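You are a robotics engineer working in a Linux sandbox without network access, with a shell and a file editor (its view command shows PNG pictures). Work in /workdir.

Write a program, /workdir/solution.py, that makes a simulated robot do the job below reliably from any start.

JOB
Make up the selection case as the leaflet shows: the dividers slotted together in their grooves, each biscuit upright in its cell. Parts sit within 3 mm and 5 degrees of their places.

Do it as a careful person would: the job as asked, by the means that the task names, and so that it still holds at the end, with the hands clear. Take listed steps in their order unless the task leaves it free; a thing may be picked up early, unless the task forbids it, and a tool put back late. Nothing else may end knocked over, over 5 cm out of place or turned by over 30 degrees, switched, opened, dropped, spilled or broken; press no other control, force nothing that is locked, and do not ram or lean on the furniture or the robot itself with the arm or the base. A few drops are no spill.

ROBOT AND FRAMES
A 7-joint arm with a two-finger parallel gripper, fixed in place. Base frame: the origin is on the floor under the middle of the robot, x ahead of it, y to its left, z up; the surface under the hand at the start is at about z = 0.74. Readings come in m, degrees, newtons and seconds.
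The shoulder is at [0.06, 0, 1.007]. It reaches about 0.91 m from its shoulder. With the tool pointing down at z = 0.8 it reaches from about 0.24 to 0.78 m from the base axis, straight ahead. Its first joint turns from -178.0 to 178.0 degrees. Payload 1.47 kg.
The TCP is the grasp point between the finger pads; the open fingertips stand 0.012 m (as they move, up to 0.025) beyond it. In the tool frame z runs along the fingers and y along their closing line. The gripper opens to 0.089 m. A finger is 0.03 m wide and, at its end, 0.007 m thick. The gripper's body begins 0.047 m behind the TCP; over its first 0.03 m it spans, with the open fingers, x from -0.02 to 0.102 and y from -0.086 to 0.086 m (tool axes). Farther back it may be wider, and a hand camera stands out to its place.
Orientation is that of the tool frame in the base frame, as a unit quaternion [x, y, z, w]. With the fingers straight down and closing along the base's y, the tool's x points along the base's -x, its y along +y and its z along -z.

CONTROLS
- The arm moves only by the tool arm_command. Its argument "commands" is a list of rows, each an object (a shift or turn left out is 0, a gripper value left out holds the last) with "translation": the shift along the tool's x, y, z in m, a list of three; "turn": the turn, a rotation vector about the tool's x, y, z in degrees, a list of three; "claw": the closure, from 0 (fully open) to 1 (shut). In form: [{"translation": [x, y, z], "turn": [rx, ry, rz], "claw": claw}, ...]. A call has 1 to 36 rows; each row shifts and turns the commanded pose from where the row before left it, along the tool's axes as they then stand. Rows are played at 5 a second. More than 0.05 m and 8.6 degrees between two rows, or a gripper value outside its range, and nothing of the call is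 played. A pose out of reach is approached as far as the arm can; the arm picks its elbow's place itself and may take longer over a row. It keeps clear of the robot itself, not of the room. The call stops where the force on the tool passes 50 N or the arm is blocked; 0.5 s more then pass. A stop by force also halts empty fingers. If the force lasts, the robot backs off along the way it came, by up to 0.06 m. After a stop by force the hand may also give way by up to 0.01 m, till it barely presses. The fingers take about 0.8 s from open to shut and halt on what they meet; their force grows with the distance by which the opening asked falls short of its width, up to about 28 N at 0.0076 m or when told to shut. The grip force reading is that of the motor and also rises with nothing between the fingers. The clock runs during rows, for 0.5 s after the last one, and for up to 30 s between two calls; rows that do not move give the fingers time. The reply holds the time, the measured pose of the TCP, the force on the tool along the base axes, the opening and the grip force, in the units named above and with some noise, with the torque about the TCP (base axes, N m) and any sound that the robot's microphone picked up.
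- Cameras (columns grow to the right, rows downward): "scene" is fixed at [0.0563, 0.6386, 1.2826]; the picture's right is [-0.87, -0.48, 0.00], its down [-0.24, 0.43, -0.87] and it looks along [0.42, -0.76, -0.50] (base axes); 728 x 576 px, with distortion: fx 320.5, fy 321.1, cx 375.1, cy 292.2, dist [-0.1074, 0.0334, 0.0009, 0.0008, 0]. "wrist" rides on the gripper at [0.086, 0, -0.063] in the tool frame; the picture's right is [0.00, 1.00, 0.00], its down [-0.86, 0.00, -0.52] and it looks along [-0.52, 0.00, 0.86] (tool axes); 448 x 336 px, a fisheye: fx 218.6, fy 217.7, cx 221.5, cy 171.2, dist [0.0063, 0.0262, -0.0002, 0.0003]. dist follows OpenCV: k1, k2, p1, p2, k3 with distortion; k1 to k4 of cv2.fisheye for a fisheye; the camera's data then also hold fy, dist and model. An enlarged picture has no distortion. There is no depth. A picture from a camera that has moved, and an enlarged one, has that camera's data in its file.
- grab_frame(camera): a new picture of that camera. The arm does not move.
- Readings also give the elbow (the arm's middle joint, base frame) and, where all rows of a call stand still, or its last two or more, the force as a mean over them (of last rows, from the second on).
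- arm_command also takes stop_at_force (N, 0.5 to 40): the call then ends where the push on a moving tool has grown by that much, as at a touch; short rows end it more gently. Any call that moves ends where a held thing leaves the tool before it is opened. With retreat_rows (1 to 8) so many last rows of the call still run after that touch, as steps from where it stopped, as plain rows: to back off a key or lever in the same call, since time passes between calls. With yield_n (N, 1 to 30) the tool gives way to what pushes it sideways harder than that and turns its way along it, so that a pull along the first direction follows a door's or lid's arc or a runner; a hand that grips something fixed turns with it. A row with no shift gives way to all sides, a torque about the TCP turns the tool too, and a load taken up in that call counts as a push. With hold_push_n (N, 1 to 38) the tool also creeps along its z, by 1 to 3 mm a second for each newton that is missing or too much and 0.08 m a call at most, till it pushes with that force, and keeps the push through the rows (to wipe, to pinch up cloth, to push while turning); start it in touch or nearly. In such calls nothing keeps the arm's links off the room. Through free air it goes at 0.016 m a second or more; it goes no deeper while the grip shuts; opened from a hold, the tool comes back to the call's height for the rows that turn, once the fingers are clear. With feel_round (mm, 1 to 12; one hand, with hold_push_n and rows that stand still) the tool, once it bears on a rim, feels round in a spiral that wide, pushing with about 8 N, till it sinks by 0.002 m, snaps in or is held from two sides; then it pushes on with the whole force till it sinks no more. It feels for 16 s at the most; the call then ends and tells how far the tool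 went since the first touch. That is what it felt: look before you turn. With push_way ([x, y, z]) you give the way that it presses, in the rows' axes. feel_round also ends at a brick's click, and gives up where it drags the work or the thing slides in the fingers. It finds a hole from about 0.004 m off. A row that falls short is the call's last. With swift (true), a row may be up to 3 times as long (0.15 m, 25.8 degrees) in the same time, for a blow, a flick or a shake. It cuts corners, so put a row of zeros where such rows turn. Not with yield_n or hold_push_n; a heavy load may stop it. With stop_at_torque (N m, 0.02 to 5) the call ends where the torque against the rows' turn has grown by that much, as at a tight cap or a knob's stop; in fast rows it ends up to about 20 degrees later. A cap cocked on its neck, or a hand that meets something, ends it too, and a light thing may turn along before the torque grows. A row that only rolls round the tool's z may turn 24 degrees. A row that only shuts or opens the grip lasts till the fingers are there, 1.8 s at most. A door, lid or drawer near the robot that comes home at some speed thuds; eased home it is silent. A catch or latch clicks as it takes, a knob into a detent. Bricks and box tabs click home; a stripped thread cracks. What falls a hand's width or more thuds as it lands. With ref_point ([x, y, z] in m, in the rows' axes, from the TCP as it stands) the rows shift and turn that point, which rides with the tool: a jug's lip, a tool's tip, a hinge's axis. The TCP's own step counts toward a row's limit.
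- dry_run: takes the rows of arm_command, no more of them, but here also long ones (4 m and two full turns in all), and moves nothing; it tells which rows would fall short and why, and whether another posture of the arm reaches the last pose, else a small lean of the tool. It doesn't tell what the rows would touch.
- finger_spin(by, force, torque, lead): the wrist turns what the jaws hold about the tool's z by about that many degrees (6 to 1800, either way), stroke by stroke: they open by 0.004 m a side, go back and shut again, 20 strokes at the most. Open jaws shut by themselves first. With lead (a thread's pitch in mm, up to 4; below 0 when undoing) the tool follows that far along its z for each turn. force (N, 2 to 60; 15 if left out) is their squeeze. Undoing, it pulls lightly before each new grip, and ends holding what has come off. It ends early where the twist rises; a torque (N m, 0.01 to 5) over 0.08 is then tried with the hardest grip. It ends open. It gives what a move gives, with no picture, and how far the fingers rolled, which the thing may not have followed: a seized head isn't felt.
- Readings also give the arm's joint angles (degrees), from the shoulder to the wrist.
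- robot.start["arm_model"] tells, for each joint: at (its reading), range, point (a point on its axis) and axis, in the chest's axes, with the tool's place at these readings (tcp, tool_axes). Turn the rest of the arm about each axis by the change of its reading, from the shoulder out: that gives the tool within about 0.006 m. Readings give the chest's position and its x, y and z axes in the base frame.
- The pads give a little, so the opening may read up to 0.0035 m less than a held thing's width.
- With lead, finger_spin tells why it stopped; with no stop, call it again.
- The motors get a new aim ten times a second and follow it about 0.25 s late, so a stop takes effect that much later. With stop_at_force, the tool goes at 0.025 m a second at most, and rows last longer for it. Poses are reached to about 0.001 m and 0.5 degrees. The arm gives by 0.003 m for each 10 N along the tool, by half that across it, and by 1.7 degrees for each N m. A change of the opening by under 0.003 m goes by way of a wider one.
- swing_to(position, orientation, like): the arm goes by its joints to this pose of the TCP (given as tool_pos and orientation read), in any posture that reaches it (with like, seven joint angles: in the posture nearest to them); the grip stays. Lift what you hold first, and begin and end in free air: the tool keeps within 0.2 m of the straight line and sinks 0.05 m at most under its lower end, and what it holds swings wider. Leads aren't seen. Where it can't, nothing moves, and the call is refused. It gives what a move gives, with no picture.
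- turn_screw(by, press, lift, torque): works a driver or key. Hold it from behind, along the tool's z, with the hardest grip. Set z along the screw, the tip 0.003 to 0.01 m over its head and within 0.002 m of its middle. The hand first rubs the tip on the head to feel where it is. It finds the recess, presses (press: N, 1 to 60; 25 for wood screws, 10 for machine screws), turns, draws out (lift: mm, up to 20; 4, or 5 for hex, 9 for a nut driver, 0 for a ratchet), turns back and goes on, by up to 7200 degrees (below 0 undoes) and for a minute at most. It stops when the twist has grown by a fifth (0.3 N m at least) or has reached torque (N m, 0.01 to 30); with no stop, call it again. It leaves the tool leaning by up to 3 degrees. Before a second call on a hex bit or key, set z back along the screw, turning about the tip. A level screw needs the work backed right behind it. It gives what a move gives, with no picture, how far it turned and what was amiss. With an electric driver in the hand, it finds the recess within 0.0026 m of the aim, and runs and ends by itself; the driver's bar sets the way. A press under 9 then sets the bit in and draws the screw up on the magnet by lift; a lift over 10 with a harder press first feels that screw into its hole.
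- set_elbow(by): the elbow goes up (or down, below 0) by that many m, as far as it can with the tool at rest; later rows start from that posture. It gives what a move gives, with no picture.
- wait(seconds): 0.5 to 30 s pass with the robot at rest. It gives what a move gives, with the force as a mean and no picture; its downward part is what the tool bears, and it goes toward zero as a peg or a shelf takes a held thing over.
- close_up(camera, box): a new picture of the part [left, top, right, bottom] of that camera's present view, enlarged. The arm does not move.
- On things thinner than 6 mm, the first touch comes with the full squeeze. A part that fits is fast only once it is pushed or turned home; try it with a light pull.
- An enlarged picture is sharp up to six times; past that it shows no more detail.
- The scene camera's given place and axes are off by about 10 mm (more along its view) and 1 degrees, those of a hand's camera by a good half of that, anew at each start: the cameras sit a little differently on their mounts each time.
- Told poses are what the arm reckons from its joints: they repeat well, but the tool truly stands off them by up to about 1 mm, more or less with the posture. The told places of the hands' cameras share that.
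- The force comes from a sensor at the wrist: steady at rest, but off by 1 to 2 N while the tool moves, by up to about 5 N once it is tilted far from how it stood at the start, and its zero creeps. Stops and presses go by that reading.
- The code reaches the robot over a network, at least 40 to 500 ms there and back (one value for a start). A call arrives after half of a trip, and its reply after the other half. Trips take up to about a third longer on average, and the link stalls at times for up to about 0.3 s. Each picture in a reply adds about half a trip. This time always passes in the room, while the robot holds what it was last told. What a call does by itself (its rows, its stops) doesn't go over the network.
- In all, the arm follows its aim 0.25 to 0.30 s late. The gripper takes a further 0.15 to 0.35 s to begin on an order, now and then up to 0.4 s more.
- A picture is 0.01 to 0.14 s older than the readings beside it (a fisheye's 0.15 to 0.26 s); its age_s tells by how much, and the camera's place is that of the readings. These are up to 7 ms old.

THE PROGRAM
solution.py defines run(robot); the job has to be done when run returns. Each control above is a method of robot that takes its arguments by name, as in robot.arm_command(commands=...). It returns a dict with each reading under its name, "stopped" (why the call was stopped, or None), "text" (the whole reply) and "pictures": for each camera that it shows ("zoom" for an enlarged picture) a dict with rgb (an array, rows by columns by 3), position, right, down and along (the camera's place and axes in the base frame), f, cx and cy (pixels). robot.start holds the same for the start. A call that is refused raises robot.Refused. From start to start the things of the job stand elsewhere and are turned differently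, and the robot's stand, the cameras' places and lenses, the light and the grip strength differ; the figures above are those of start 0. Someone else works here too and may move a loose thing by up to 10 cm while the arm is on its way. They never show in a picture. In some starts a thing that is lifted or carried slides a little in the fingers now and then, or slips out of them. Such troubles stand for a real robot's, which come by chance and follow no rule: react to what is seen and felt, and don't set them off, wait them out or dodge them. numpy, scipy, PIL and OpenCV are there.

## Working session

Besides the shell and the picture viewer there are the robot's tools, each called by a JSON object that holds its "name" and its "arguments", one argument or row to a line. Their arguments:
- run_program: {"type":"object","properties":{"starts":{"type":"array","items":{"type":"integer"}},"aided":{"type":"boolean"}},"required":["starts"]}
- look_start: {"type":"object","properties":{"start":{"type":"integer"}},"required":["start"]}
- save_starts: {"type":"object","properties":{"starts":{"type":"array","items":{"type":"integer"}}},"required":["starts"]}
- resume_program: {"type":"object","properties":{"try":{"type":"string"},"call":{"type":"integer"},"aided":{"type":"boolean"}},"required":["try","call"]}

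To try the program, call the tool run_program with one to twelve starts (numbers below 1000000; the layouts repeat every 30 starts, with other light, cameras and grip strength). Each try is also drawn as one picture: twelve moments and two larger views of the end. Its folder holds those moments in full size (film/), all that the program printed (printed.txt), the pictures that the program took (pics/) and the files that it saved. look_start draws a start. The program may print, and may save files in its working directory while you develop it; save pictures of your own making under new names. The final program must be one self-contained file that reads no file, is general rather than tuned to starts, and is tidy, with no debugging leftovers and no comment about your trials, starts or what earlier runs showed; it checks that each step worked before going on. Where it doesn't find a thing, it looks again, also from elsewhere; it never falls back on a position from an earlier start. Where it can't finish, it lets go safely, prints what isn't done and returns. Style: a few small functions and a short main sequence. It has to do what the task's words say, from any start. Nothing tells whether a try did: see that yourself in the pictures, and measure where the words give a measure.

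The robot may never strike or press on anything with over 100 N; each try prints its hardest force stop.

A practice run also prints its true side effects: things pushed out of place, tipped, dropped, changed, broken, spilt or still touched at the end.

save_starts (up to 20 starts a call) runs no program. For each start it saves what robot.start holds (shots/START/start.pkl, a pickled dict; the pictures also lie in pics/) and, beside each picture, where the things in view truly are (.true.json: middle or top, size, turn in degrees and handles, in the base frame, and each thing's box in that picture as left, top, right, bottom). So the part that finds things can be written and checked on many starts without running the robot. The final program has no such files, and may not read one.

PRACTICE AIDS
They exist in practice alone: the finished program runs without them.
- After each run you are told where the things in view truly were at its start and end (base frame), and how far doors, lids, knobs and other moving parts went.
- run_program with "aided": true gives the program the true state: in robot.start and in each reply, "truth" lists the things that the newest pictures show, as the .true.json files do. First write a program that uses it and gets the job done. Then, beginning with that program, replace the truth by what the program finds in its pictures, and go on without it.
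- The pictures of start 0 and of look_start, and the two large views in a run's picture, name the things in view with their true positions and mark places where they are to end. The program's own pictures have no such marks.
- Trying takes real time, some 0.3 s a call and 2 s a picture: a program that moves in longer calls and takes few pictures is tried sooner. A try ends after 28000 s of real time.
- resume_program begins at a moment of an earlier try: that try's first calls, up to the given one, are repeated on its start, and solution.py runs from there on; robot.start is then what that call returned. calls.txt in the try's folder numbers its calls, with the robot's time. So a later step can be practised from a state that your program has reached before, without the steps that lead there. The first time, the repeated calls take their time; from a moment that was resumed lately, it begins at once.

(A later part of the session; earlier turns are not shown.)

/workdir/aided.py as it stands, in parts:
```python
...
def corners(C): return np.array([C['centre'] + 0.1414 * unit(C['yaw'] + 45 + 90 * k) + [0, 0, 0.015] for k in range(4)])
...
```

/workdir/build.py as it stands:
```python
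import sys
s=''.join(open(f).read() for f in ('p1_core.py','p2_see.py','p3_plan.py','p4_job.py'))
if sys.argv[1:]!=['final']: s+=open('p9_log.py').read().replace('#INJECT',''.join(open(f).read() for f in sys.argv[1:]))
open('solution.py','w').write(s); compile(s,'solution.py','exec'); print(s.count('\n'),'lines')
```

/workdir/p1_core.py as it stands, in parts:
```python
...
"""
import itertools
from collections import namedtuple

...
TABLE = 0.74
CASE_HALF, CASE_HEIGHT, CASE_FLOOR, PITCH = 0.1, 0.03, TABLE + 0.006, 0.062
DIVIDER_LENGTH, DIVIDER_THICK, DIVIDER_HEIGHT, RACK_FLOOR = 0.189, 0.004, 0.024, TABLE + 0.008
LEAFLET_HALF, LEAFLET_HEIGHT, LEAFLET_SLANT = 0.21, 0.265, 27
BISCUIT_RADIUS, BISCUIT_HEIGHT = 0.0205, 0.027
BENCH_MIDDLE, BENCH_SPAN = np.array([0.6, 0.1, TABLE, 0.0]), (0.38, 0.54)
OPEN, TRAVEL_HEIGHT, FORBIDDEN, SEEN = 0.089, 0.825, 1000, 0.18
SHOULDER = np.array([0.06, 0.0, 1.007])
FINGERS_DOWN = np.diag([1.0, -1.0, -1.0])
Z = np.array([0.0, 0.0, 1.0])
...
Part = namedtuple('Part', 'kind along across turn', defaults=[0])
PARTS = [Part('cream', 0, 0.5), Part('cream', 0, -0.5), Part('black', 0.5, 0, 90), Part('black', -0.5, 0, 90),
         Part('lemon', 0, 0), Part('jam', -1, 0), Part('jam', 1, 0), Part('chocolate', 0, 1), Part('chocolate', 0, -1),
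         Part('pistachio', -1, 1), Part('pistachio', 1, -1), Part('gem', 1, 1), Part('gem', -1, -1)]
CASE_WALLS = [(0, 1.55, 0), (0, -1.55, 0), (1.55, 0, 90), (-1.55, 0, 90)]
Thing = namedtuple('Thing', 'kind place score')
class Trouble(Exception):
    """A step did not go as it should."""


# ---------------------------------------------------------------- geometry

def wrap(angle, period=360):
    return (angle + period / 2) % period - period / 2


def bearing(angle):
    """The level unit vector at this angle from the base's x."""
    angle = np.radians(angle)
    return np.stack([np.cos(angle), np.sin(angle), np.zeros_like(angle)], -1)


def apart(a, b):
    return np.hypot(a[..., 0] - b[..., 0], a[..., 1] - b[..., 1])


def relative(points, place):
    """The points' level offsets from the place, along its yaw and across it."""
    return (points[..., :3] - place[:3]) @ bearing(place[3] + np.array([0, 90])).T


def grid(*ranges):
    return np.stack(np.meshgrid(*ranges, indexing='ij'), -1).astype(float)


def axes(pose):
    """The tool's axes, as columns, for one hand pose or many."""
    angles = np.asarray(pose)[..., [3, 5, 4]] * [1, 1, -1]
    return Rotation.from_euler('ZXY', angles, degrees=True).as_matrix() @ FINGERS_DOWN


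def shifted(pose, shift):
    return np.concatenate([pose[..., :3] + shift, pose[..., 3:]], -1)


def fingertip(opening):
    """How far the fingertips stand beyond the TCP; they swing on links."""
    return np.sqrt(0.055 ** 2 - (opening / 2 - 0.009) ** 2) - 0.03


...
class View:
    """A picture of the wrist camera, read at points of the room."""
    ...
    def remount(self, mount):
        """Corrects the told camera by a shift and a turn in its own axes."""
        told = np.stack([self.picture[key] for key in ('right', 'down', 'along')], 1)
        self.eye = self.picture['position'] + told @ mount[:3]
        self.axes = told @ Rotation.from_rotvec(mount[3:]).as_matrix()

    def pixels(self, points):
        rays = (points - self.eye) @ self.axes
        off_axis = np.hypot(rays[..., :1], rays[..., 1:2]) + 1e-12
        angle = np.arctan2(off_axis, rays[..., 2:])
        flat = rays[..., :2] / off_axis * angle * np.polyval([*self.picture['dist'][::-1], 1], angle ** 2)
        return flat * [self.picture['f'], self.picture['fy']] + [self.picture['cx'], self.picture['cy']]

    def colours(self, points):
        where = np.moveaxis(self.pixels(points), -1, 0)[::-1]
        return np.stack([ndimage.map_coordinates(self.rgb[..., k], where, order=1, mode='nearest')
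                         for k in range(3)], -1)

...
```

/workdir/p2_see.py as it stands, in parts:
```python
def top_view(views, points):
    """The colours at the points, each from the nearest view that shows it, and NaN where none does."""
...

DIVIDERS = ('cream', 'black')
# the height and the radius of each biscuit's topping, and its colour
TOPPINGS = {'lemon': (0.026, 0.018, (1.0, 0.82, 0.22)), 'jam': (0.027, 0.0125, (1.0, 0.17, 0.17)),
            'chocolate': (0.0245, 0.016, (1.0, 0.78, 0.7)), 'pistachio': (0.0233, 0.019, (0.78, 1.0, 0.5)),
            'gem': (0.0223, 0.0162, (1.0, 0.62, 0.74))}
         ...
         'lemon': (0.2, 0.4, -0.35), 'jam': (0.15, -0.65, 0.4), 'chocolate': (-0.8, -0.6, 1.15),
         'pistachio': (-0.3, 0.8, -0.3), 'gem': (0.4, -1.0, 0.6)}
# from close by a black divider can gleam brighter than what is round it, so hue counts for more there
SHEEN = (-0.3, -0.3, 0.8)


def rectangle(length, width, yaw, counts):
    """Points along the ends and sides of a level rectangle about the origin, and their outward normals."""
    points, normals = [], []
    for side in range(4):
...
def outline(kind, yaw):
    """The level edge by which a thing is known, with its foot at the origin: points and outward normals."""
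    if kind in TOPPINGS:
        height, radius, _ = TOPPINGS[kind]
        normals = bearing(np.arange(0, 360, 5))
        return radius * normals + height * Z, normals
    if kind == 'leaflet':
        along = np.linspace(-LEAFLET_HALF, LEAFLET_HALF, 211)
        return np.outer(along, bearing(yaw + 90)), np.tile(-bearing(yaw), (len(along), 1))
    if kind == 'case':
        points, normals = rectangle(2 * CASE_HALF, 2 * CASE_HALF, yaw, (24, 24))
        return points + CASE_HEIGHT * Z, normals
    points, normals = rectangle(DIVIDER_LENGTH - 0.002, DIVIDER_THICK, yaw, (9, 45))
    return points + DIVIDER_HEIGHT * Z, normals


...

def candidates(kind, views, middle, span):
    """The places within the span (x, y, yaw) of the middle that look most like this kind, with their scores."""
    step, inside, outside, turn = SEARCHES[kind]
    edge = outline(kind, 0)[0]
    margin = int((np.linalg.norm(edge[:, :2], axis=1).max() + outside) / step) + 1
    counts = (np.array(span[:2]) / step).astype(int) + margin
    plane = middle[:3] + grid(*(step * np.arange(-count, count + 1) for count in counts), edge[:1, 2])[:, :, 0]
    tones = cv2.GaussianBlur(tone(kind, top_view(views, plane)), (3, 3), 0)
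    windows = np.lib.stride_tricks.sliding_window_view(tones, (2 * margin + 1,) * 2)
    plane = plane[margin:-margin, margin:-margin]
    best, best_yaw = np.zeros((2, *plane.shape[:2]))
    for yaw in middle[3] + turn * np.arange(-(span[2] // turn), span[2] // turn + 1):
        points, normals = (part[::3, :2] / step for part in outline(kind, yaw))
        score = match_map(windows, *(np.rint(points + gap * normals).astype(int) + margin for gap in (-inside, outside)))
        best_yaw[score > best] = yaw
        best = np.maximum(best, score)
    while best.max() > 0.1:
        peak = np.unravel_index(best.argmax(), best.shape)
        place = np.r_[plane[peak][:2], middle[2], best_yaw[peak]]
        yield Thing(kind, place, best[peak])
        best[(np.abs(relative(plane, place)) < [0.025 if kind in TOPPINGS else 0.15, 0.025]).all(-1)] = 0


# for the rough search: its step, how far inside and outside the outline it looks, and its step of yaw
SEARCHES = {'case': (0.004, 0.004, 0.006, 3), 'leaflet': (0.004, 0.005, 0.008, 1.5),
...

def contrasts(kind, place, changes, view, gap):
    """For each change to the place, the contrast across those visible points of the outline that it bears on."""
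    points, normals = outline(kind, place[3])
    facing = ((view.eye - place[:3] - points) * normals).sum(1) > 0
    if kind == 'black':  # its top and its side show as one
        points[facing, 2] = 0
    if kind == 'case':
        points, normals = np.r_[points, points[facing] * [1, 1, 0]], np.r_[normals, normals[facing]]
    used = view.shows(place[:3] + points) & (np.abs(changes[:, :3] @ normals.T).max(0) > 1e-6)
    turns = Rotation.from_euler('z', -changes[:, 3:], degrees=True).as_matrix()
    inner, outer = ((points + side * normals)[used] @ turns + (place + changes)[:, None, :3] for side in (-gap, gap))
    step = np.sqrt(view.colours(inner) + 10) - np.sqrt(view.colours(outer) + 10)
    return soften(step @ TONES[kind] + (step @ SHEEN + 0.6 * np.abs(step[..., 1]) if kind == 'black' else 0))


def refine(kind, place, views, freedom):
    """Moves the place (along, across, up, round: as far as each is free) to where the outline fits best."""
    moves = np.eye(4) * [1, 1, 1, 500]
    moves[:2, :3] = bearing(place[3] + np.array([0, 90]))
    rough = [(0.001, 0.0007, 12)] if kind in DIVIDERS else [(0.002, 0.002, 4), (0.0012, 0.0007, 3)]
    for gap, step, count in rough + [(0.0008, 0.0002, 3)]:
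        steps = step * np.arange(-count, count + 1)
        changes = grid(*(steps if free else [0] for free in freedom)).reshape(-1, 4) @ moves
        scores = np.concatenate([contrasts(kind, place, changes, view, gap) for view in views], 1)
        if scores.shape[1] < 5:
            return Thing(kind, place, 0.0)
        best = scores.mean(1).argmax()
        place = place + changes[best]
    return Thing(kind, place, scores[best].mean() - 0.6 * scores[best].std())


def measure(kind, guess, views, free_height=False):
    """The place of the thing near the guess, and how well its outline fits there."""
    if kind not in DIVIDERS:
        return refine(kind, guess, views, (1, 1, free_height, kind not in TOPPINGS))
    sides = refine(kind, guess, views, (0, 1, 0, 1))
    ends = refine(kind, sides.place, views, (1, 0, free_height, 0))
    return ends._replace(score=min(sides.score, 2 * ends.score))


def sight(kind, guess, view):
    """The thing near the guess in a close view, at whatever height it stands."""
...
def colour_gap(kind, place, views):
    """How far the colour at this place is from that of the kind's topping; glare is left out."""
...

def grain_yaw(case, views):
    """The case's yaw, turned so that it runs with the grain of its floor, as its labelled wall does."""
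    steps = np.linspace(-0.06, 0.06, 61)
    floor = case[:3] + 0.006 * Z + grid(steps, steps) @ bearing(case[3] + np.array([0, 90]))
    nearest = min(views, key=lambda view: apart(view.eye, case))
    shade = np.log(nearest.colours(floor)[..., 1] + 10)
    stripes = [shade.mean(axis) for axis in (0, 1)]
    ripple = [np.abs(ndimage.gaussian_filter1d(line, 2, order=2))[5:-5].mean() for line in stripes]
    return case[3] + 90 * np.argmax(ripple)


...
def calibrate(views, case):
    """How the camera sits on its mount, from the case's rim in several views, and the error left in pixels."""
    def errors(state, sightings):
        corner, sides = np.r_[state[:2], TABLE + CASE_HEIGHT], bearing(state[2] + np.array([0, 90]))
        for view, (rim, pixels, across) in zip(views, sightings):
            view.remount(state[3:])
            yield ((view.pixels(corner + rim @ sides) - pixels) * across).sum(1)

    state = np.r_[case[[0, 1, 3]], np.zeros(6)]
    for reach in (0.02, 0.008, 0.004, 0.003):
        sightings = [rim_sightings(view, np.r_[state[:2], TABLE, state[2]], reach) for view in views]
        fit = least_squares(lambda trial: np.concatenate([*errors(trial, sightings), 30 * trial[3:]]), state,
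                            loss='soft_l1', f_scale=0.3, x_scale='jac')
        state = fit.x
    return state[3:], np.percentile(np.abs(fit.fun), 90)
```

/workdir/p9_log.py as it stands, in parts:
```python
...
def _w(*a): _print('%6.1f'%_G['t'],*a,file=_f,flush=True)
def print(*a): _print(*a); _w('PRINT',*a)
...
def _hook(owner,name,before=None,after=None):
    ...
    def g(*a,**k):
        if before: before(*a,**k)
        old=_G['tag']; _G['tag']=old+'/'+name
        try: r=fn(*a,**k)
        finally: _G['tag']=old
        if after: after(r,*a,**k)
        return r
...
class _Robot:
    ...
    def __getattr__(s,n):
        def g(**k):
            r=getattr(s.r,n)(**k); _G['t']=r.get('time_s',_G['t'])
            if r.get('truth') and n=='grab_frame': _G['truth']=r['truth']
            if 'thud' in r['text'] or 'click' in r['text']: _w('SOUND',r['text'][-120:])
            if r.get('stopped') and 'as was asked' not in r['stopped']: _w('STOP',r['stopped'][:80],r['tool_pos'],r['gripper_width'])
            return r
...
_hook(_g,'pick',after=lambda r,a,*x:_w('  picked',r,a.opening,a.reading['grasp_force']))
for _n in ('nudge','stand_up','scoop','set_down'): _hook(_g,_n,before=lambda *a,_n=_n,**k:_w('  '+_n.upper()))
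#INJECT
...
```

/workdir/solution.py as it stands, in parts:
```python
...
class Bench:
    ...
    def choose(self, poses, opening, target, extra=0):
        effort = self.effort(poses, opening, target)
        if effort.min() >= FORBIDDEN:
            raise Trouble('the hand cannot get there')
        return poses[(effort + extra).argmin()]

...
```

```bash
cd /workdir && python3 - <<'E'
import re
def sub(f,a,b,n=1):
    s=open(f).read(); assert s.count(a)>=1,(f,a); open(f,'w').write(s.replace(a,b) if n==0 else s.replace(a,b,n))
# ---- core
f='p1_core.py'
sub(f,"SHOULDER = np.array([0.06, 0.0, 1.007])\n","SHOULDER, CAMERA_ON_HAND = np.array([0.06, 0.0, 1.007]), np.array([0.086, 0.0, -0.063])\n")
sub(f,"self.eye = self.picture['position'] + told @ mount[:3]","self.eye = self.pose[:3] + axes(self.pose) @ CAMERA_ON_HAND + told @ mount[:3]")
sub(f,'''def relative(points, place):
    """The points' level offsets from the place, along its yaw and across it."""
    return (points[..., :3] - place[:3]) @ bearing(place[3] + np.array([0, 90])).T
''','''def sides(yaw):
    """The level unit vectors along this yaw and across it."""
    return bearing(yaw + np.array([0, 90]))


def relative(points, place):
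    """The points' level offsets from the place, along its yaw and across it."""
    return (points[..., :3] - place[:3]) @ sides(place[3]).T
''')
# ---- see
f='p2_see.py'
sub(f,"DIVIDERS = ('cream', 'black')\n","STANDING, FALLEN = ('cream', 'black'), ('fallen cream', 'fallen black')\n")
sub(f,'''SHEEN = (-0.3, -0.3, 0.8)
''','''SHEEN = (-0.3, -0.3, 0.8)
# for the rough search: its step, how far inside and outside the outline it looks, and its step of yaw
SEARCHES = {'case': (0.004, 0.004, 0.006, 3), 'leaflet': (0.004, 0.005, 0.008, 1.5),
            **dict.fromkeys(STANDING, (0.002, 0.002, 0.008, 2)), **dict.fromkeys(FALLEN, (0.003, 0.005, 0.006, 2)),
            **dict.fromkeys(TOPPINGS, (0.0015, 0.004, 0.002, 360))}
''')
s=open(f).read(); i=s.index("# for the rough search",s.index('def candidates')); j=s.index('def contrasts'); open(f,'w').write(s[:i]+s[j:])
sub(f,"         'gem': (0.4, -1.0, 0.6)}\n" if False else "'pistachio': (-0.3, 0.8, -0.3), 'gem': (0.4, -1.0, 0.6)}\n","'pistachio': (-0.3, 0.8, -0.3), 'gem': (0.4, -1.0, 0.6),\n         'fallen cream': (-0.7, 1.3, 0.0), 'fallen black': (-1.2, 0.0, 0.7)}\n")
sub(f,'''    points, normals = rectangle(DIVIDER_LENGTH - 0.002, DIVIDER_THICK, yaw, (9, 45))
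    return points + DIVIDER_HEIGHT * Z, normals
''','''    width, height = (DIVIDER_HEIGHT, DIVIDER_THICK) if kind in FALLEN else (DIVIDER_THICK, DIVIDER_HEIGHT)
    points, normals = rectangle(DIVIDER_LENGTH - 0.002, width, yaw, (9, 45))
    return points + height * Z, normals
''')
sub(f,"    moves[:2, :3] = bearing(place[3] + np.array([0, 90]))\n","    moves[:2, :3] = sides(place[3])\n")
sub(f,"if kind in DIVIDERS else [(0.002","if kind in STANDING + FALLEN else [(0.002")
sub(f,'''    if kind not in DIVIDERS:
        return refine(kind, guess, views, (1, 1, free_height, kind not in TOPPINGS))
    sides = refine(kind, guess, views, (0, 1, 0, 1))
    ends = refine(kind, sides.place, views, (1, 0, free_height, 0))
    return ends._replace(score=min(sides.score, 2 * ends.score))
''','''    if kind not in STANDING + FALLEN:
        return refine(kind, guess, views, (1, 1, free_height, kind not in TOPPINGS))
    flanks = refine(kind, guess, views, (0, 1, 0, 1))
    ends = refine(kind, flanks.place, views, (1, 0, free_height, 0))
    return ends._replace(score=min(flanks.score, 2 * ends.score))
''')
sub(f,"grid(steps, steps) @ bearing(case[3] + np.array([0, 90]))","grid(steps, steps) @ sides(case[3])")
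sub(f,'''def grain_yaw(''','''def top_to_left(thing, view):
    """A fallen divider, its yaw such that the edge that belongs on top is to its left. Its notches tell which."""
    notches = grid([-PITCH / 2, PITCH / 2], np.linspace(-0.003, 0.003, 13), [0.007, -0.007])
    points = np.stack([notches[..., 0] + notches[..., 1], notches[..., 2]], -1) @ sides(thing.place[3])
    shade = np.sqrt(view.colours(thing.place[:3] + DIVIDER_THICK * Z + points) + 10)
    left, right = shade.std(1).sum((0, 2))
    return thing._replace(place=thing.place + [0, 0, 0, 180 * ((left > right) != (thing.kind == 'fallen cream'))])


def grain_yaw(''')
sub(f,'''        corner, sides = np.r_[state[:2], TABLE + CASE_HEIGHT], bearing(state[2] + np.array([0, 90]))
''','''        middle = np.r_[state[:2], TABLE + CASE_HEIGHT]
''')
sub(f,"view.pixels(corner + rim @ sides)","view.pixels(middle + rim @ sides(state[2]))")
sub(f,'''    """How the camera sits on its mount, from the case's rim in several views, and the error left in pixels."""''','''    """How the camera sits on its mount and where the case is, from the case's rim in several views."""''')
sub(f,'''        fit = least_squares(lambda trial: np.concatenate([*errors(trial, sightings), 30 * trial[3:]]), state,
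                            loss='soft_l1', f_scale=0.3, x_scale='jac')
        state = fit.x
    return state[3:], np.percentile(np.abs(fit.fun), 90)
''','''        state = least_squares(lambda trial: np.concatenate([*errors(trial, sightings), 30 * trial[3:]]), state,
                              loss='soft_l1', f_scale=0.3, x_scale='jac').x
    return state[3:], np.r_[state[:2], TABLE, state[2]]
''')
E
cat > p3_plan.py <<'E'


# ---------------------------------------------------------------- reach and clearance

def slack(poses):
    """How much farther than these poses the arm could stretch."""
    fingers = axes(poses)[..., 2]
    wrist = poses[..., :3] - 0.2468 * fingers - SHOULDER
    along = (wrist * fingers).sum(-1)
    return 0.6488 - np.hypot(along, np.linalg.norm(np.cross(wrist, fingers), axis=-1) - 0.076)


def hand_balls(opening, with_divider):
    """Balls (x, y, z, radius) in the tool frame that cover the fingers, the hand, the camera and the wrist."""
    tip, pad = fingertip(opening), opening / 2
    balls = [(0.012, pad + 0.003, tip - 0.004, 0.004), (-0.012, pad + 0.003, tip - 0.004, 0.004),
             (0.009, pad + 0.006, tip - 0.018, 0.007), (-0.009, pad + 0.006, tip - 0.018, 0.007),
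             (0, pad + 0.003, tip - 0.004, 0.004), (0, pad + 0.005, tip - 0.04, 0.016), (0, pad + 0.02, -0.035, 0.016),
             (0, 0.048 + opening / 4, -0.06, 0.018), (0, 0.02, -0.085, 0.04), (0, 0, -0.14, 0.046), (0, 0, -0.2, 0.05),
             (0, 0, -0.27, 0.065), (0.088, 0.005, -0.068, 0.025), (0.06, 0, -0.11, 0.025)]
    balls += [(x, 0, 0.02, 0.012) for x in (-0.085, -0.045, 0.045, 0.085) if with_divider]
    return np.r_[balls, np.multiply(balls, [1, -1, 1, 1])]


def outside(*excesses):
    """The distance to a convex body from how far points are beyond each of its faces; below 0 inside it."""
    return np.linalg.norm(np.maximum(excesses, 0), axis=0) + np.minimum(np.max(excesses, axis=0), 0)


def backed(poses, distance):
    """The poses drawn back along the fingers."""
    return shifted(poses, -distance * axes(poses)[..., 2])


def reaching(point, beyond, headings, leans, rolls=(0,)):
    """The hand poses that have the point this far beyond the TCP."""
    return backed(grid(*point[:3, None], wrap(np.array(headings)), leans, rolls).reshape(-1, 6), beyond)


def hover(poses):
    return shifted(poses, 0.045 * Z)


def lookout(poses):
    """The pose above and behind a grasp from which the camera looks down on it."""
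    return shifted(poses, 0.06 * Z - 0.06 * bearing(poses[..., 3]))


def scoops(place):
    """The hand poses that have one finger under the top edge of a divider that lies across the case."""
    middle = place[:3] + DIVIDER_THICK / 2 * Z
    return np.r_[reaching(middle, 0.018, [place[3]], [0], [-45]), reaching(middle, 0.018, [place[3] + 180], [0], [45])]


def waypoints(corners, step):
    """Poses along straight lines through the corners, at most a row's length and turn apart."""
    way = [corners[0]]
    for corner in corners[1:]:
        change = corner - way[-1]
        count = int(np.ceil(max(np.linalg.norm(change[:3]) / step, np.linalg.norm(change[3:]) / 7)))
        way += list(np.linspace(way[-1], corner, count + 1)[1:])
    return np.array(way)


# ---------------------------------------------------------------- the robot and its table

class Arm:
    """The robot's moves and pictures."""

    def __init__(self, robot):
        self.robot, self.reading, self.asked = robot, robot.start, OPEN
        self.mount, self.tint = np.zeros(6), np.ones(3)

    @property
    def pose(self):
        turn = Rotation.from_quat(self.reading['orientation']) * Rotation.from_matrix(FINGERS_DOWN)
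        heading, roll, pitch = turn.as_euler('ZXY', degrees=True)
        return np.r_[self.reading['tool_pos'], heading, -pitch, roll]

    @property
    def opening(self):
        return self.reading['gripper_width']

    @property
    def holding(self):
        return self.opening > self.asked + 0.0015

    def unwind(self):
        """Turns the wrist to where it has room to turn both ways."""
        pose = np.array([0.5, -0.1, 1.02, 90, 0, 0])
        self.reading = self.robot.swing_to(position=pose[:3].tolist(), like=[-12, 0, 0, 105, 0, 70, -102],
                                           orientation=Rotation.from_matrix(axes(pose)).as_quat().tolist())

    def play(self, rows, **options):
        """Plays the rows; tells whether a touch ended them."""
        for first in range(0, len(rows), 36):
            self.reading = self.robot.arm_command(commands=rows[first:first + 36], **options)
            stopped = self.reading['stopped']
            if stopped and 'as was asked' in stopped:
                return True
            if stopped:
                self.reading = self.robot.wait(seconds=1)  # the fingers' reading counts only once they are at rest
                raise Trouble(stopped)
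        return False

    def move(self, *corners, step=0.035, **options):
        """Goes along straight lines through the corners; tells whether a touch ended that."""
        way = waypoints([self.pose, *corners], step)
        rows = [{'translation': (axes(a).T @ (b - a)[:3]).tolist(),
                 'turn': Rotation.from_matrix(axes(a).T @ axes(b)).as_rotvec(degrees=True).tolist()}
                for a, b in zip(way, way[1:])]
        touched = self.play(rows + [{}, {}], **options)
        if not touched and np.linalg.norm(self.pose[:3] - way[-1, :3]) > 0.008:
            raise Trouble('the arm fell short of its aim')
        return touched

    def settle(self, pose):
        """Goes to the pose and takes up most of what it is then off by."""
        self.move(pose, step=0.02)
        error = self.pose - pose
        if np.abs(error[:3]).max() > 0.0006 or np.abs(error[3:]).max() > 0.2:
            self.move(pose + error / 2)

    def lower(self, pose, force=3):
        """Sinks gently to the pose or to a touch; tells how far above the pose it ended."""
        self.move(pose, step=0.003, stop_at_force=force)
        return self.pose[2] - pose[2]

    def grip(self, opening):
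        if opening != self.asked:
            self.asked = opening
            self.play([{'claw': 1 - opening / OPEN}])

    def look(self):
        picture = self.robot.grab_frame(camera='wrist')['pictures']['wrist']
        return View(picture, self.pose, self.opening, self.mount, self.tint)


class Bench:
    """What is known of the table, and the choice of poses and ways that keep clear of what stands on it."""

    def __init__(self, arm):
        self.arm, self.case, self.leaflet = arm, None, None
        self.views, self.loose, self.done = [], [], []

    def goal(self, part):
        offset = PITCH * np.array([part.along, part.across]) @ sides(self.case[3])
        foot = TABLE + CASE_HEIGHT if part.kind in FALLEN else CASE_FLOOR
        return np.r_[self.case[:2] + offset[:2], foot, self.case[3] + part.turn]

    def over_case(self, place):
        return np.abs(relative(place, self.case)).max() < CASE_HALF

    def biscuits(self):
        return [thing.place for thing in self.loose if thing.kind in TOPPINGS and thing.score > 0.3]

    def scan(self, shift):
        """Pictures the whole table from above, and finds the case and the leaflet."""
        self.views = []
        for y in np.linspace(-0.27, 0.39, 4)[::-1 if self.arm.pose[1] > 0.06 else 1]:
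            self.travel(np.array([0.6 - shift, y + shift, 1.02, 90, 15, 0]))
            self.views.append(self.arm.look())
        self.find_furniture()

    def find_furniture(self):
        found = [next(candidates(kind, self.views, BENCH_MIDDLE, (*BENCH_SPAN, turn)), None)
                 for kind, turn in (('case', 45), ('leaflet', 24))]
        if not all(thing and thing.score > 0.25 for thing in found):
            raise Trouble('the case or the leaflet is not to be seen')
        case = measure('case', found[0].place, self.views).place
        case[3] = grain_yaw(case, self.views) if self.case is None else self.case[3] + wrap(case[3] - self.case[3], 90)
        self.case, self.leaflet = case, found[1].place

    def case_views(self):
        """Pictures of the whole case from two opposite sides."""
        views = []
        for heading in sorted((90, -90), key=lambda heading: abs(heading - self.arm.pose[3])):
            poses = np.r_[self.case[:2], 0.9, heading, 0, 0] - np.outer(np.arange(0, 0.2, 0.01), np.eye(6)[0])
            self.travel(poses[np.argmax((slack(poses) > 0.01) & (self.clearance(poses, self.arm.opening) > 0.01))])
            views.append(self.arm.look())
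        return views

    def track_case(self, views):
        """Measures the case afresh in close views; tells whether it is still where it was."""
        seen = measure('case', self.case, views)
        steady = apart(seen.place, self.case) < 0.003
        if seen.score >= SEEN:
            self.case = seen.place
        return seen.score >= SEEN and steady

    def tune_camera(self, shift):
        """Learns the camera's colour cast from the grey table, and its true place on the hand from the case."""
        self.scan(shift)
        rgb = np.concatenate([view.picture['rgb'][20:200, 60:330].reshape(-1, 3) for view in self.views]) + 1.0
        self.arm.tint = np.median(rgb / rgb[:, 1:2], axis=0)
        views = [View(view.picture, view.pose, view.opening, np.zeros(6), self.arm.tint)
                 for view in self.views + self.case_views()]
        mount, self.case = calibrate(views, self.case)
        if not all(self.track_case([view]) for view in views[-2:]):
            raise Trouble('the views of the case disagree')
        self.arm.mount, self.views, self.case = mount, views[:-2], None
        self.find_furniture()
        self.list_loose(STANDING + tuple(TOPPINGS))

    def survey(self, shift=0.0):
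        """Looks afresh for all the parts that are still wanted, however they stand or lie."""
        self.scan(shift)
        wanted = {part.kind for part in PARTS if part not in self.done}
        self.list_loose([kind for kind in STANDING + FALLEN + tuple(TOPPINGS) if kind.split()[-1] in wanted])

    def list_loose(self, kinds):
        self.loose = []
        for kind in kinds:
            middle = np.r_[BENCH_MIDDLE[:2], TABLE + 0.002 if kind in TOPPINGS else RACK_FLOOR, 0]
            seen = itertools.islice(candidates(kind, self.views, middle, (*BENCH_SPAN, 90)), 40)
            self.loose += list(itertools.islice(filter(self.plausible, seen), 4))

    def plausible(self, thing):
        """Rules out the leaflet's prints, parts that are already home, and shadows along walls and dividers."""
        kind, place, _ = thing
        back, side = relative(place, self.leaflet)
        if back > -0.01 and abs(side) < LEAFLET_HALF + 0.01:
            return False
        if kind in TOPPINGS:
            home = any(apart(place, self.goal(part)) < 0.02 for part in self.done if part.kind == kind)
            return not home and colour_gap(kind, place, self.views) < 0.35
        lines = [self.goal(part) for part in self.done + [Part('wall', *wall) for wall in CASE_WALLS]]
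        lines += [other.place for other in self.loose if other.score > 0.36]
        return not any((np.abs(relative(place, line)) < [0.07, 0.017]).all() and abs(wrap(place[3] - line[3], 180)) < 7
                       for line in lines)

    def take_guess(self, kind):
        """The likeliest place of a loose thing of this kind, struck off the list; one in the case comes first."""
        best = max((thing for thing in self.loose if thing.kind.endswith(kind)), default=None,
                   key=lambda thing: thing.score + 0.3 * self.over_case(thing.place) * (thing.score > 0.32))
        self.loose = [thing for thing in self.loose if thing is not best]
        return best

    def free_spot(self, place, grasp):
        """A plain piece of table or tray, within easy reach, to which a far biscuit can be brought."""
        right = min(other[1] for other in self.biscuits() + [place])
        plane = grid(np.arange(0.45, 0.78, 0.003), np.arange(right - 0.03, place[1] + 0.15, 0.003), [TABLE])[:, :, 0]
        shade = np.log(np.nan_to_num(top_view(self.views, plane))[..., 2] + 10)
        rough = ndimage.maximum_filter(ndimage.gaussian_gradient_magnitude(shade, 1), 21, mode='constant', cval=1)
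        spots, rough = plane[::2, ::2].reshape(-1, 3), rough[::2, ::2].ravel()
        poses = shifted(np.tile(grasp, (len(spots), 1)), spots - place[:3])
        cost = self.effort(poses, 0.054, place) + 1000 * rough + 100 * np.abs(apart(spots, SHOULDER) - 0.6)
        return np.r_[spots[cost.argmin()], 0]

    def bridge(self, kind):
        """How a fallen divider is best laid across the case, so that a finger gets under it in the middle cell."""
        def awkwardness(part):
            return self.effort(scoops(self.goal(part)), 0.026, self.case).min() + 10 * self.goal(part)[:2] @ [-1, 0]

        return min((Part(kind, *-0.22 * sides(turn)[1, :2], turn) for turn in range(0, 360, 90)), key=awkwardness)

    def clearance(self, poses, opening, target=None):
        """The hand's room in each pose: from the leaflet and, near a target, from the low things round that."""
        balls = hand_balls(opening, opening < 0.025)
        points = poses[:, None, :3] + balls[:, :3] @ axes(poses).swapaxes(1, 2)
        height = points[..., 2] - TABLE
        back, side = np.moveaxis(relative(points, self.leaflet), -1, 0)
        cos, sin, _ = bearing(LEAFLET_SLANT)
        gaps = [outside(height * sin - back * cos, np.abs(side) - LEAFLET_HALF, height - LEAFLET_HEIGHT) - 0.006]
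        if target is not None:
            gaps.append(height + 0.004)
            gaps += [outside(apart(points, other) - BISCUIT_RADIUS, points[..., 2] - other[2] - BISCUIT_HEIGHT)
                     for other in self.biscuits() if apart(other, target) > 0.025]
            if not self.over_case(target):
                gaps.append(outside(np.abs(relative(points, self.case)).max(-1) - CASE_HALF, height - CASE_HEIGHT))
        return (np.min(gaps, axis=0) - balls[:, 3]).min(1)

    def effort(self, poses, opening, target):
        """How awkward it is to work on the target in each pose; FORBIDDEN or more where it can't be done."""
        stages = (poses, hover(poses), lookout(poses))
        room = np.min([self.clearance(stage, opening, target) for stage in stages], axis=0)
        reach = np.min([slack(stage) for stage in stages], axis=0)
        x, y, _, heading, lean, roll = poses.T
        twist = np.abs(heading - np.degrees(np.arctan2(y, x - SHOULDER[0])))
        turning = np.abs(np.abs(heading) - 90) + np.abs(heading - self.arm.pose[3])
        barred = (self.clearance(poses, opening) < -0.004) | (reach < 0.006) | (twist > 140)
        return np.abs(lean) + 5 * np.abs(roll) + 0.02 * turning + 4000 * np.maximum(0.008 - room, 0) + FORBIDDEN * barred

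    def choose(self, poses, opening, target, extra=0):
        effort = self.effort(poses, opening, target)
        if effort.min() >= FORBIDDEN:
            raise Trouble('the hand cannot get there')
        return poses[(effort + extra).argmin()]

    def travel(self, goal):
        """Takes the shortest way, over the things on the table, that leaves the leaflet alone."""
        def cost(corners):
            way = waypoints(corners, 0.015)
            cramped = np.maximum(0.02 - self.clearance(way, self.arm.opening), 0) if self.leaflet is not None else 0
            strained = 5 * np.maximum(0.003 - slack(way), 0) + np.maximum(0.22 - apart(way, SHOULDER), 0)
            return apart(way[1:], way[:-1]).sum() + 2000 * ((cramped + strained) ** 2).sum()

        first, last = (shifted(pose, max(TRAVEL_HEIGHT - pose[2], 0) * Z) for pose in (self.arm.pose, goal))
        detours = [0 * Z] + [length * bearing(angle) for length in (0.05, 0.12, 0.22) for angle in (180, 215)]
        ways = ([first, shifted(first, a), shifted(last, b), last] for a in detours for b in detours)
        self.arm.move(*min(ways, key=cost), goal)
E
cat > p4_job.py <<'E'


# ---------------------------------------------------------------- handling

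# The hand poses in which a thing can be taken, and the fingers' opening as they come, hold and leave.
Hold = namedtuple('Hold', 'poses wide shut free')


def hold_for(bench, thing):
    kind, place, _ = thing
    foot, lengthwise = place[:3], place[3] + np.array([0, 180])
    if kind in STANDING:
        return Hold(reaching(foot + 0.018 * Z, 0.014, lengthwise, range(0, 36, 5), (0, -3, 3)), 0.026, 0.0, 0.02)
    if kind in FALLEN:
        return Hold(reaching(foot - 0.001 * Z, 0.0247, lengthwise, range(0, 36, 5)), 0.033, 0.02, 0.033)
    if bench.over_case(place) and foot[2] < CASE_FLOOR + 0.005:
        inward = -np.clip(wrap(relative(place, bench.case), PITCH), -0.0015, 0.0015) @ sides(bench.case[3])
        poses = reaching(foot + inward + 0.018 * Z, 0.0237, bench.case[3] + np.arange(0, 360, 90), range(0, 21, 5))
        return Hold(poses, 0.0425, 0.033, 0.0425)
    headings = range(-150, 151, 10)
    return Hold(np.r_[reaching(foot + 0.0155 * Z, 0.0237, headings, range(0, 21, 5)),
                      reaching(foot + 0.0175 * Z, 0.018, headings, range(25, 71, 5))], 0.054, 0.034, 0.0425)


def landings(thing, grasp, goal):
    """The hand poses that bring a thing, taken with this grasp, onto the goal."""
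    kind, place, _ = thing
    if kind in FALLEN:
        turns = np.array([180 * (abs(wrap(grasp[3] - place[3])) > 90)])
    else:
        turns = np.arange(0, 360, 180 if kind in STANDING else 90)
    held, headings = grasp[:3] - place[:3], wrap(goal[3] + turns)
    points = goal[:3] + held @ bearing(grasp[3]) * bearing(headings) + held[2] * Z
    return np.c_[points, headings, np.tile([grasp[4], 0], (len(headings), 1))]


def plan_grasp(bench, thing, part):
    """The grasp that suits both the taking and the placing."""
    hold, goal = hold_for(bench, thing), bench.goal(bench.bridge(thing.kind) if thing.kind in FALLEN else part)
    ends = np.concatenate([landings(thing, grasp, goal) for grasp in hold.poses])
    placing = bench.effort(ends, hold.free, goal).reshape(len(hold.poses), -1).min(1)
    return bench.choose(hold.poses, hold.wide, thing.place, np.minimum(placing, 100))


def approach(arm, bench, guess, part):
    """Confirms and measures a thing from two sides. Gives it, with the hand over its grasp, or else None."""
    bench.travel(lookout(plan_grasp(bench, guess, part)))
    arm.grip(hold_for(bench, guess).wide)
    views = [arm.look()]
    kinds = [kind for kind in SEARCHES if kind.endswith(part.kind)]
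    thing = max((sight(kind, guess.place, views[0]) for kind in kinds), key=lambda thing: thing.score)
    if thing.score < SEEN:
        return None
    if thing.kind in FALLEN:
        thing = top_to_left(thing, views[0])
    bench.travel(hover(plan_grasp(bench, thing, part)))
    views.append(arm.look())
    if bench.over_case(thing.place):
        bench.track_case(views)
    thing = measure(thing.kind, thing.place, views, free_height=True)
    return thing if thing.score >= SEEN else None


def find(arm, bench, part):
    """Goes to a thing of the part's kind, and looks round afresh where there is none as expected."""
    for shift, tries in ((None, 1), (0.0, 4), (0.06, 6)):
        if shift is not None:
            bench.survey(shift)
        for _ in range(tries):
            guess = bench.take_guess(part.kind)
            with contextlib.suppress(OutOfReach):
                thing = guess and approach(arm, bench, guess, part)
                if thing:
                    return thing
    raise Missing('it is not to be found within reach')


def sits_at(thing, goal, tolerance):
    period = 360 if thing.kind in FALLEN else 180
    aligned = thing.kind in TOPPINGS or abs(wrap(thing.place[3] - goal[3], period)) < 5
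    return thing.score >= SEEN and aligned and apart(thing.place, goal) < tolerance and thing.place[2] - goal[2] < 0.005


def release(arm, opening):
    arm.grip(opening)
    arm.move(backed(arm.pose, 0.022), hover(arm.pose), step=0.02)


def pick(arm, bench, grasp, hold):
    """Takes hold and lifts; gives the pose in which the fingers shut."""
    if np.abs(arm.pose - hover(grasp))[3:].max() > 3:
        bench.travel(hover(grasp))
    arm.grip(hold.wide)
    arm.settle(backed(grasp, 0.022 + 0.01 * (abs(grasp[5]) > 10)))
    short = arm.lower(grasp, force=4)
    if short < 0.01:
        if short > 0.0015:
            arm.move(shifted(arm.pose, 0.001 * Z))
        arm.grip(hold.shut)
    grasp = arm.pose
    if not arm.holding:
        release(arm, hold.wide)
        raise Trouble('the fingers did not get hold of it')
    arm.move(shifted(grasp, 0.025 * Z), step=0.01)
    return grasp


def set_down(arm, bench, pose, opening):
    bench.travel(hover(pose))
    arm.lower(shifted(pose, -0.002 * Z))
    release(arm, opening)


def carry(arm, bench, part, thing, grasp, opening):
    """Brings the held thing over its goal, and gives its landing pose once the case is seen to be there."""
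    def landing():
        return bench.choose(landings(thing, grasp, bench.goal(part)), opening, bench.goal(part))

    for attempt in range(5):
        bench.travel(hover(landing()))
        if not arm.holding:
            raise Trouble('it slipped out of the fingers')
        if bench.track_case([arm.look()]):
            return landing()
        if attempt % 2:
            bench.survey()
    raise Trouble('the case cannot be measured')


def slot_in(arm, landing):
    """Pushes a divider home; where it catches, it is tried a little farther along."""
    for nudge in (0, 0.0015, -0.0015, 0.003, -0.003):
        aim = shifted(landing, nudge * bearing(landing[3]) - 0.002 * Z)
        arm.settle(shifted(aim, 0.033 * Z))
        height = arm.lower(aim, force=5)
        for _ in range(2):
            if height > 0.006:
                height = arm.lower(aim, force=6)
        if height < 0.01:
            return
    raise Trouble('the divider does not go into its grooves')


def stand_in(arm, landing):
    """Lowers a thing in the case, as deep as the fingers fit between the walls."""
    tips = landing[2] + fingertip(arm.opening) * axes(landing)[2, 2] - CASE_FLOOR
    aim = shifted(landing, max(0.018 - tips, 0) * Z)
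    arm.settle(shifted(aim, 0.03 * Z))
    if arm.lower(aim) > 0.009 and arm.lower(aim) > 0.009:
        raise Trouble('something is in its way in the case')


def bring(arm, bench, part, thing):
    """Takes the thing to the part's place, or to a halt on the way there. Gives it as it should then stand."""
    hold, grasp = hold_for(bench, thing), plan_grasp(bench, thing, part)
    if thing.kind in FALLEN and sits_at(thing, bench.goal(bench.bridge(thing.kind)), 0.004):
        hold = Hold(scoops(thing.place), 0.026, 0.0, 0.02)
        grasp = bench.choose(hold.poses, hold.wide, thing.place)
        thing = Thing(part.kind, shifted(grasp[:4], -0.028 * Z), thing.score)
    elif thing.kind in FALLEN:
        part = bench.bridge(thing.kind)
    grasp = pick(arm, bench, grasp, hold)
    try:
        if part.kind in TOPPINGS and grasp[4] > 22:  # a hand that leans so far does not fit into a cell
            spot = bench.free_spot(thing.place, grasp)
            set_down(arm, bench, shifted(grasp, spot[:3] - thing.place[:3]), hold.wide)
            return Thing(part.kind, spot, 1.0)
        landing = carry(arm, bench, part, thing, grasp, hold.free)
        (slot_in if part.kind in STANDING else stand_in)(arm, landing)
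        release(arm, hold.free)
        return Thing(part.kind, bench.goal(part), 1.0)
    finally:
        if arm.holding:
            set_down(arm, bench, grasp, hold.wide)


def install(arm, bench, part):
    """Fetches the part and puts it in the case, till it is seen to sit in its place; tells whether it does."""
    for attempt in range(8):
        try:
            thing = find(arm, bench, part)
            tolerance = 0.004 if part.kind in STANDING else 0.002 if attempt < 4 else 0.0025
            if thing.kind == part.kind and sits_at(thing, bench.goal(part), tolerance):
                bench.done.append(part)
                return True
            moved = bring(arm, bench, part, thing)
            bench.loose.append(moved)
        except Trouble as trouble:
            print(f'{part}: {trouble}')
            if isinstance(trouble, Missing):
                break
            bench.loose = []
    return False


# ---------------------------------------------------------------- the job

def get_ready(arm, bench):
    arm.unwind()
    for shift in (0.0, 0.0, 0.06):
        with contextlib.suppress(Trouble):
            return bench.tune_camera(shift)
    raise Trouble('the case cannot be made out')


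def fill_case(arm, bench):
    for part in PARTS:
        if part not in bench.done and not install(arm, bench, part) and part.kind in STANDING:
            raise Trouble('the biscuits cannot go in without the dividers')


def look_over(bench):
    """Strikes from what is done the biscuits that no longer seem to sit in their places."""
    views = bench.case_views()
    if not bench.track_case(views):
        bench.survey()
    for part in [part for part in bench.done if part.kind in TOPPINGS]:
        if not sits_at(measure(part.kind, bench.goal(part), views), bench.goal(part), 0.0025):
            yield part


def run(robot):
    arm = Arm(robot)
    bench = Bench(arm)
    try:
        get_ready(arm, bench)
        fill_case(arm, bench)
        for part in list(look_over(bench)):
            bench.done.remove(part)
            bench.loose.append(Thing(part.kind, bench.goal(part), 1.0))
            install(arm, bench, part)
    except (Trouble, robot.Refused) as trouble:
        print(f'Stopped: {trouble}')
    with contextlib.suppress(Trouble, robot.Refused):
        bench.travel(np.array([0.5, 0.0, 1.0, np.clip(arm.pose[3], -90, 90), 0, 0]))
    left = [str(part) for part in PARTS if part not in bench.done]
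    print('Not done: ' + ', '.join(left) if left else 'The selection case is made up.')
E
python3 - <<'E'
def sub(f,a,b):
    s=open(f).read(); assert s.count(a)>=1,(f,a); open(f,'w').write(s.replace(a,b,1))
sub('p1_core.py','import itertools\n','import contextlib\nimport itertools\n')
sub('p1_core.py','''    """A step did not go as it should."""
''','''    """A step did not go as it should."""


class OutOfReach(Trouble):
    """No pose of the hand gets to a place."""


class Missing(Trouble):
    """A part is nowhere to be seen."""
''')
sub('p3_plan.py',"raise Trouble('the hand cannot get there')","raise OutOfReach('the hand cannot get there')")
f='p9_log.py'
sub(f,"for _n in ('nudge','stand_up','scoop','set_down')","_hook(_g,'sits_at',after=lambda r,t,g,tol:apart(t.place,g)<0.03 and _w('  SITS',r,t.kind,(np.r_[relative(t.place,g),t.place[2]-g[2]]*1e3).round(1),'s%.2f'%t.score))\n_hook(_g,'top_to_left',after=lambda r,*a:_w('  top_to_left',r.place))\nfor _n in ('set_down','look_over')")
sub(f,"            if 'thud' in","            if 'short' in r['text']: _w('SHORT',r['text'][:300],r['joint angles'])\n            if 'thud' in")
E
python3 build.py && cat > rep.py <<'E'
import sys,glob,re
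for f in sorted(glob.glob(f'runs/{sys.argv[1]}*/trace.txt'),key=lambda f:int(re.search(r'start(\d+)',f)[1])):
    T=open(f).read().split('\n'); print(f.split('/')[1],'scans',sum(l.endswith(' scan') for l in T),'picks',sum(' picked' in l for l in T),'miss',sum(' sight' in l and 'fallen' not in l and float(re.search(r' s(-?[\d.]+)',l[14:])[1])<0.18 for l in T))
    for i,l in enumerate(T):
        if re.search('PRINT (?!The sel)|SHORT|SOUND|END|SITS False|top_to_left',l): print('  ',l[:170])
        if 'CRASH' in l: print('\n'.join(T[-6:]))
E
```

```text
949 lines
```

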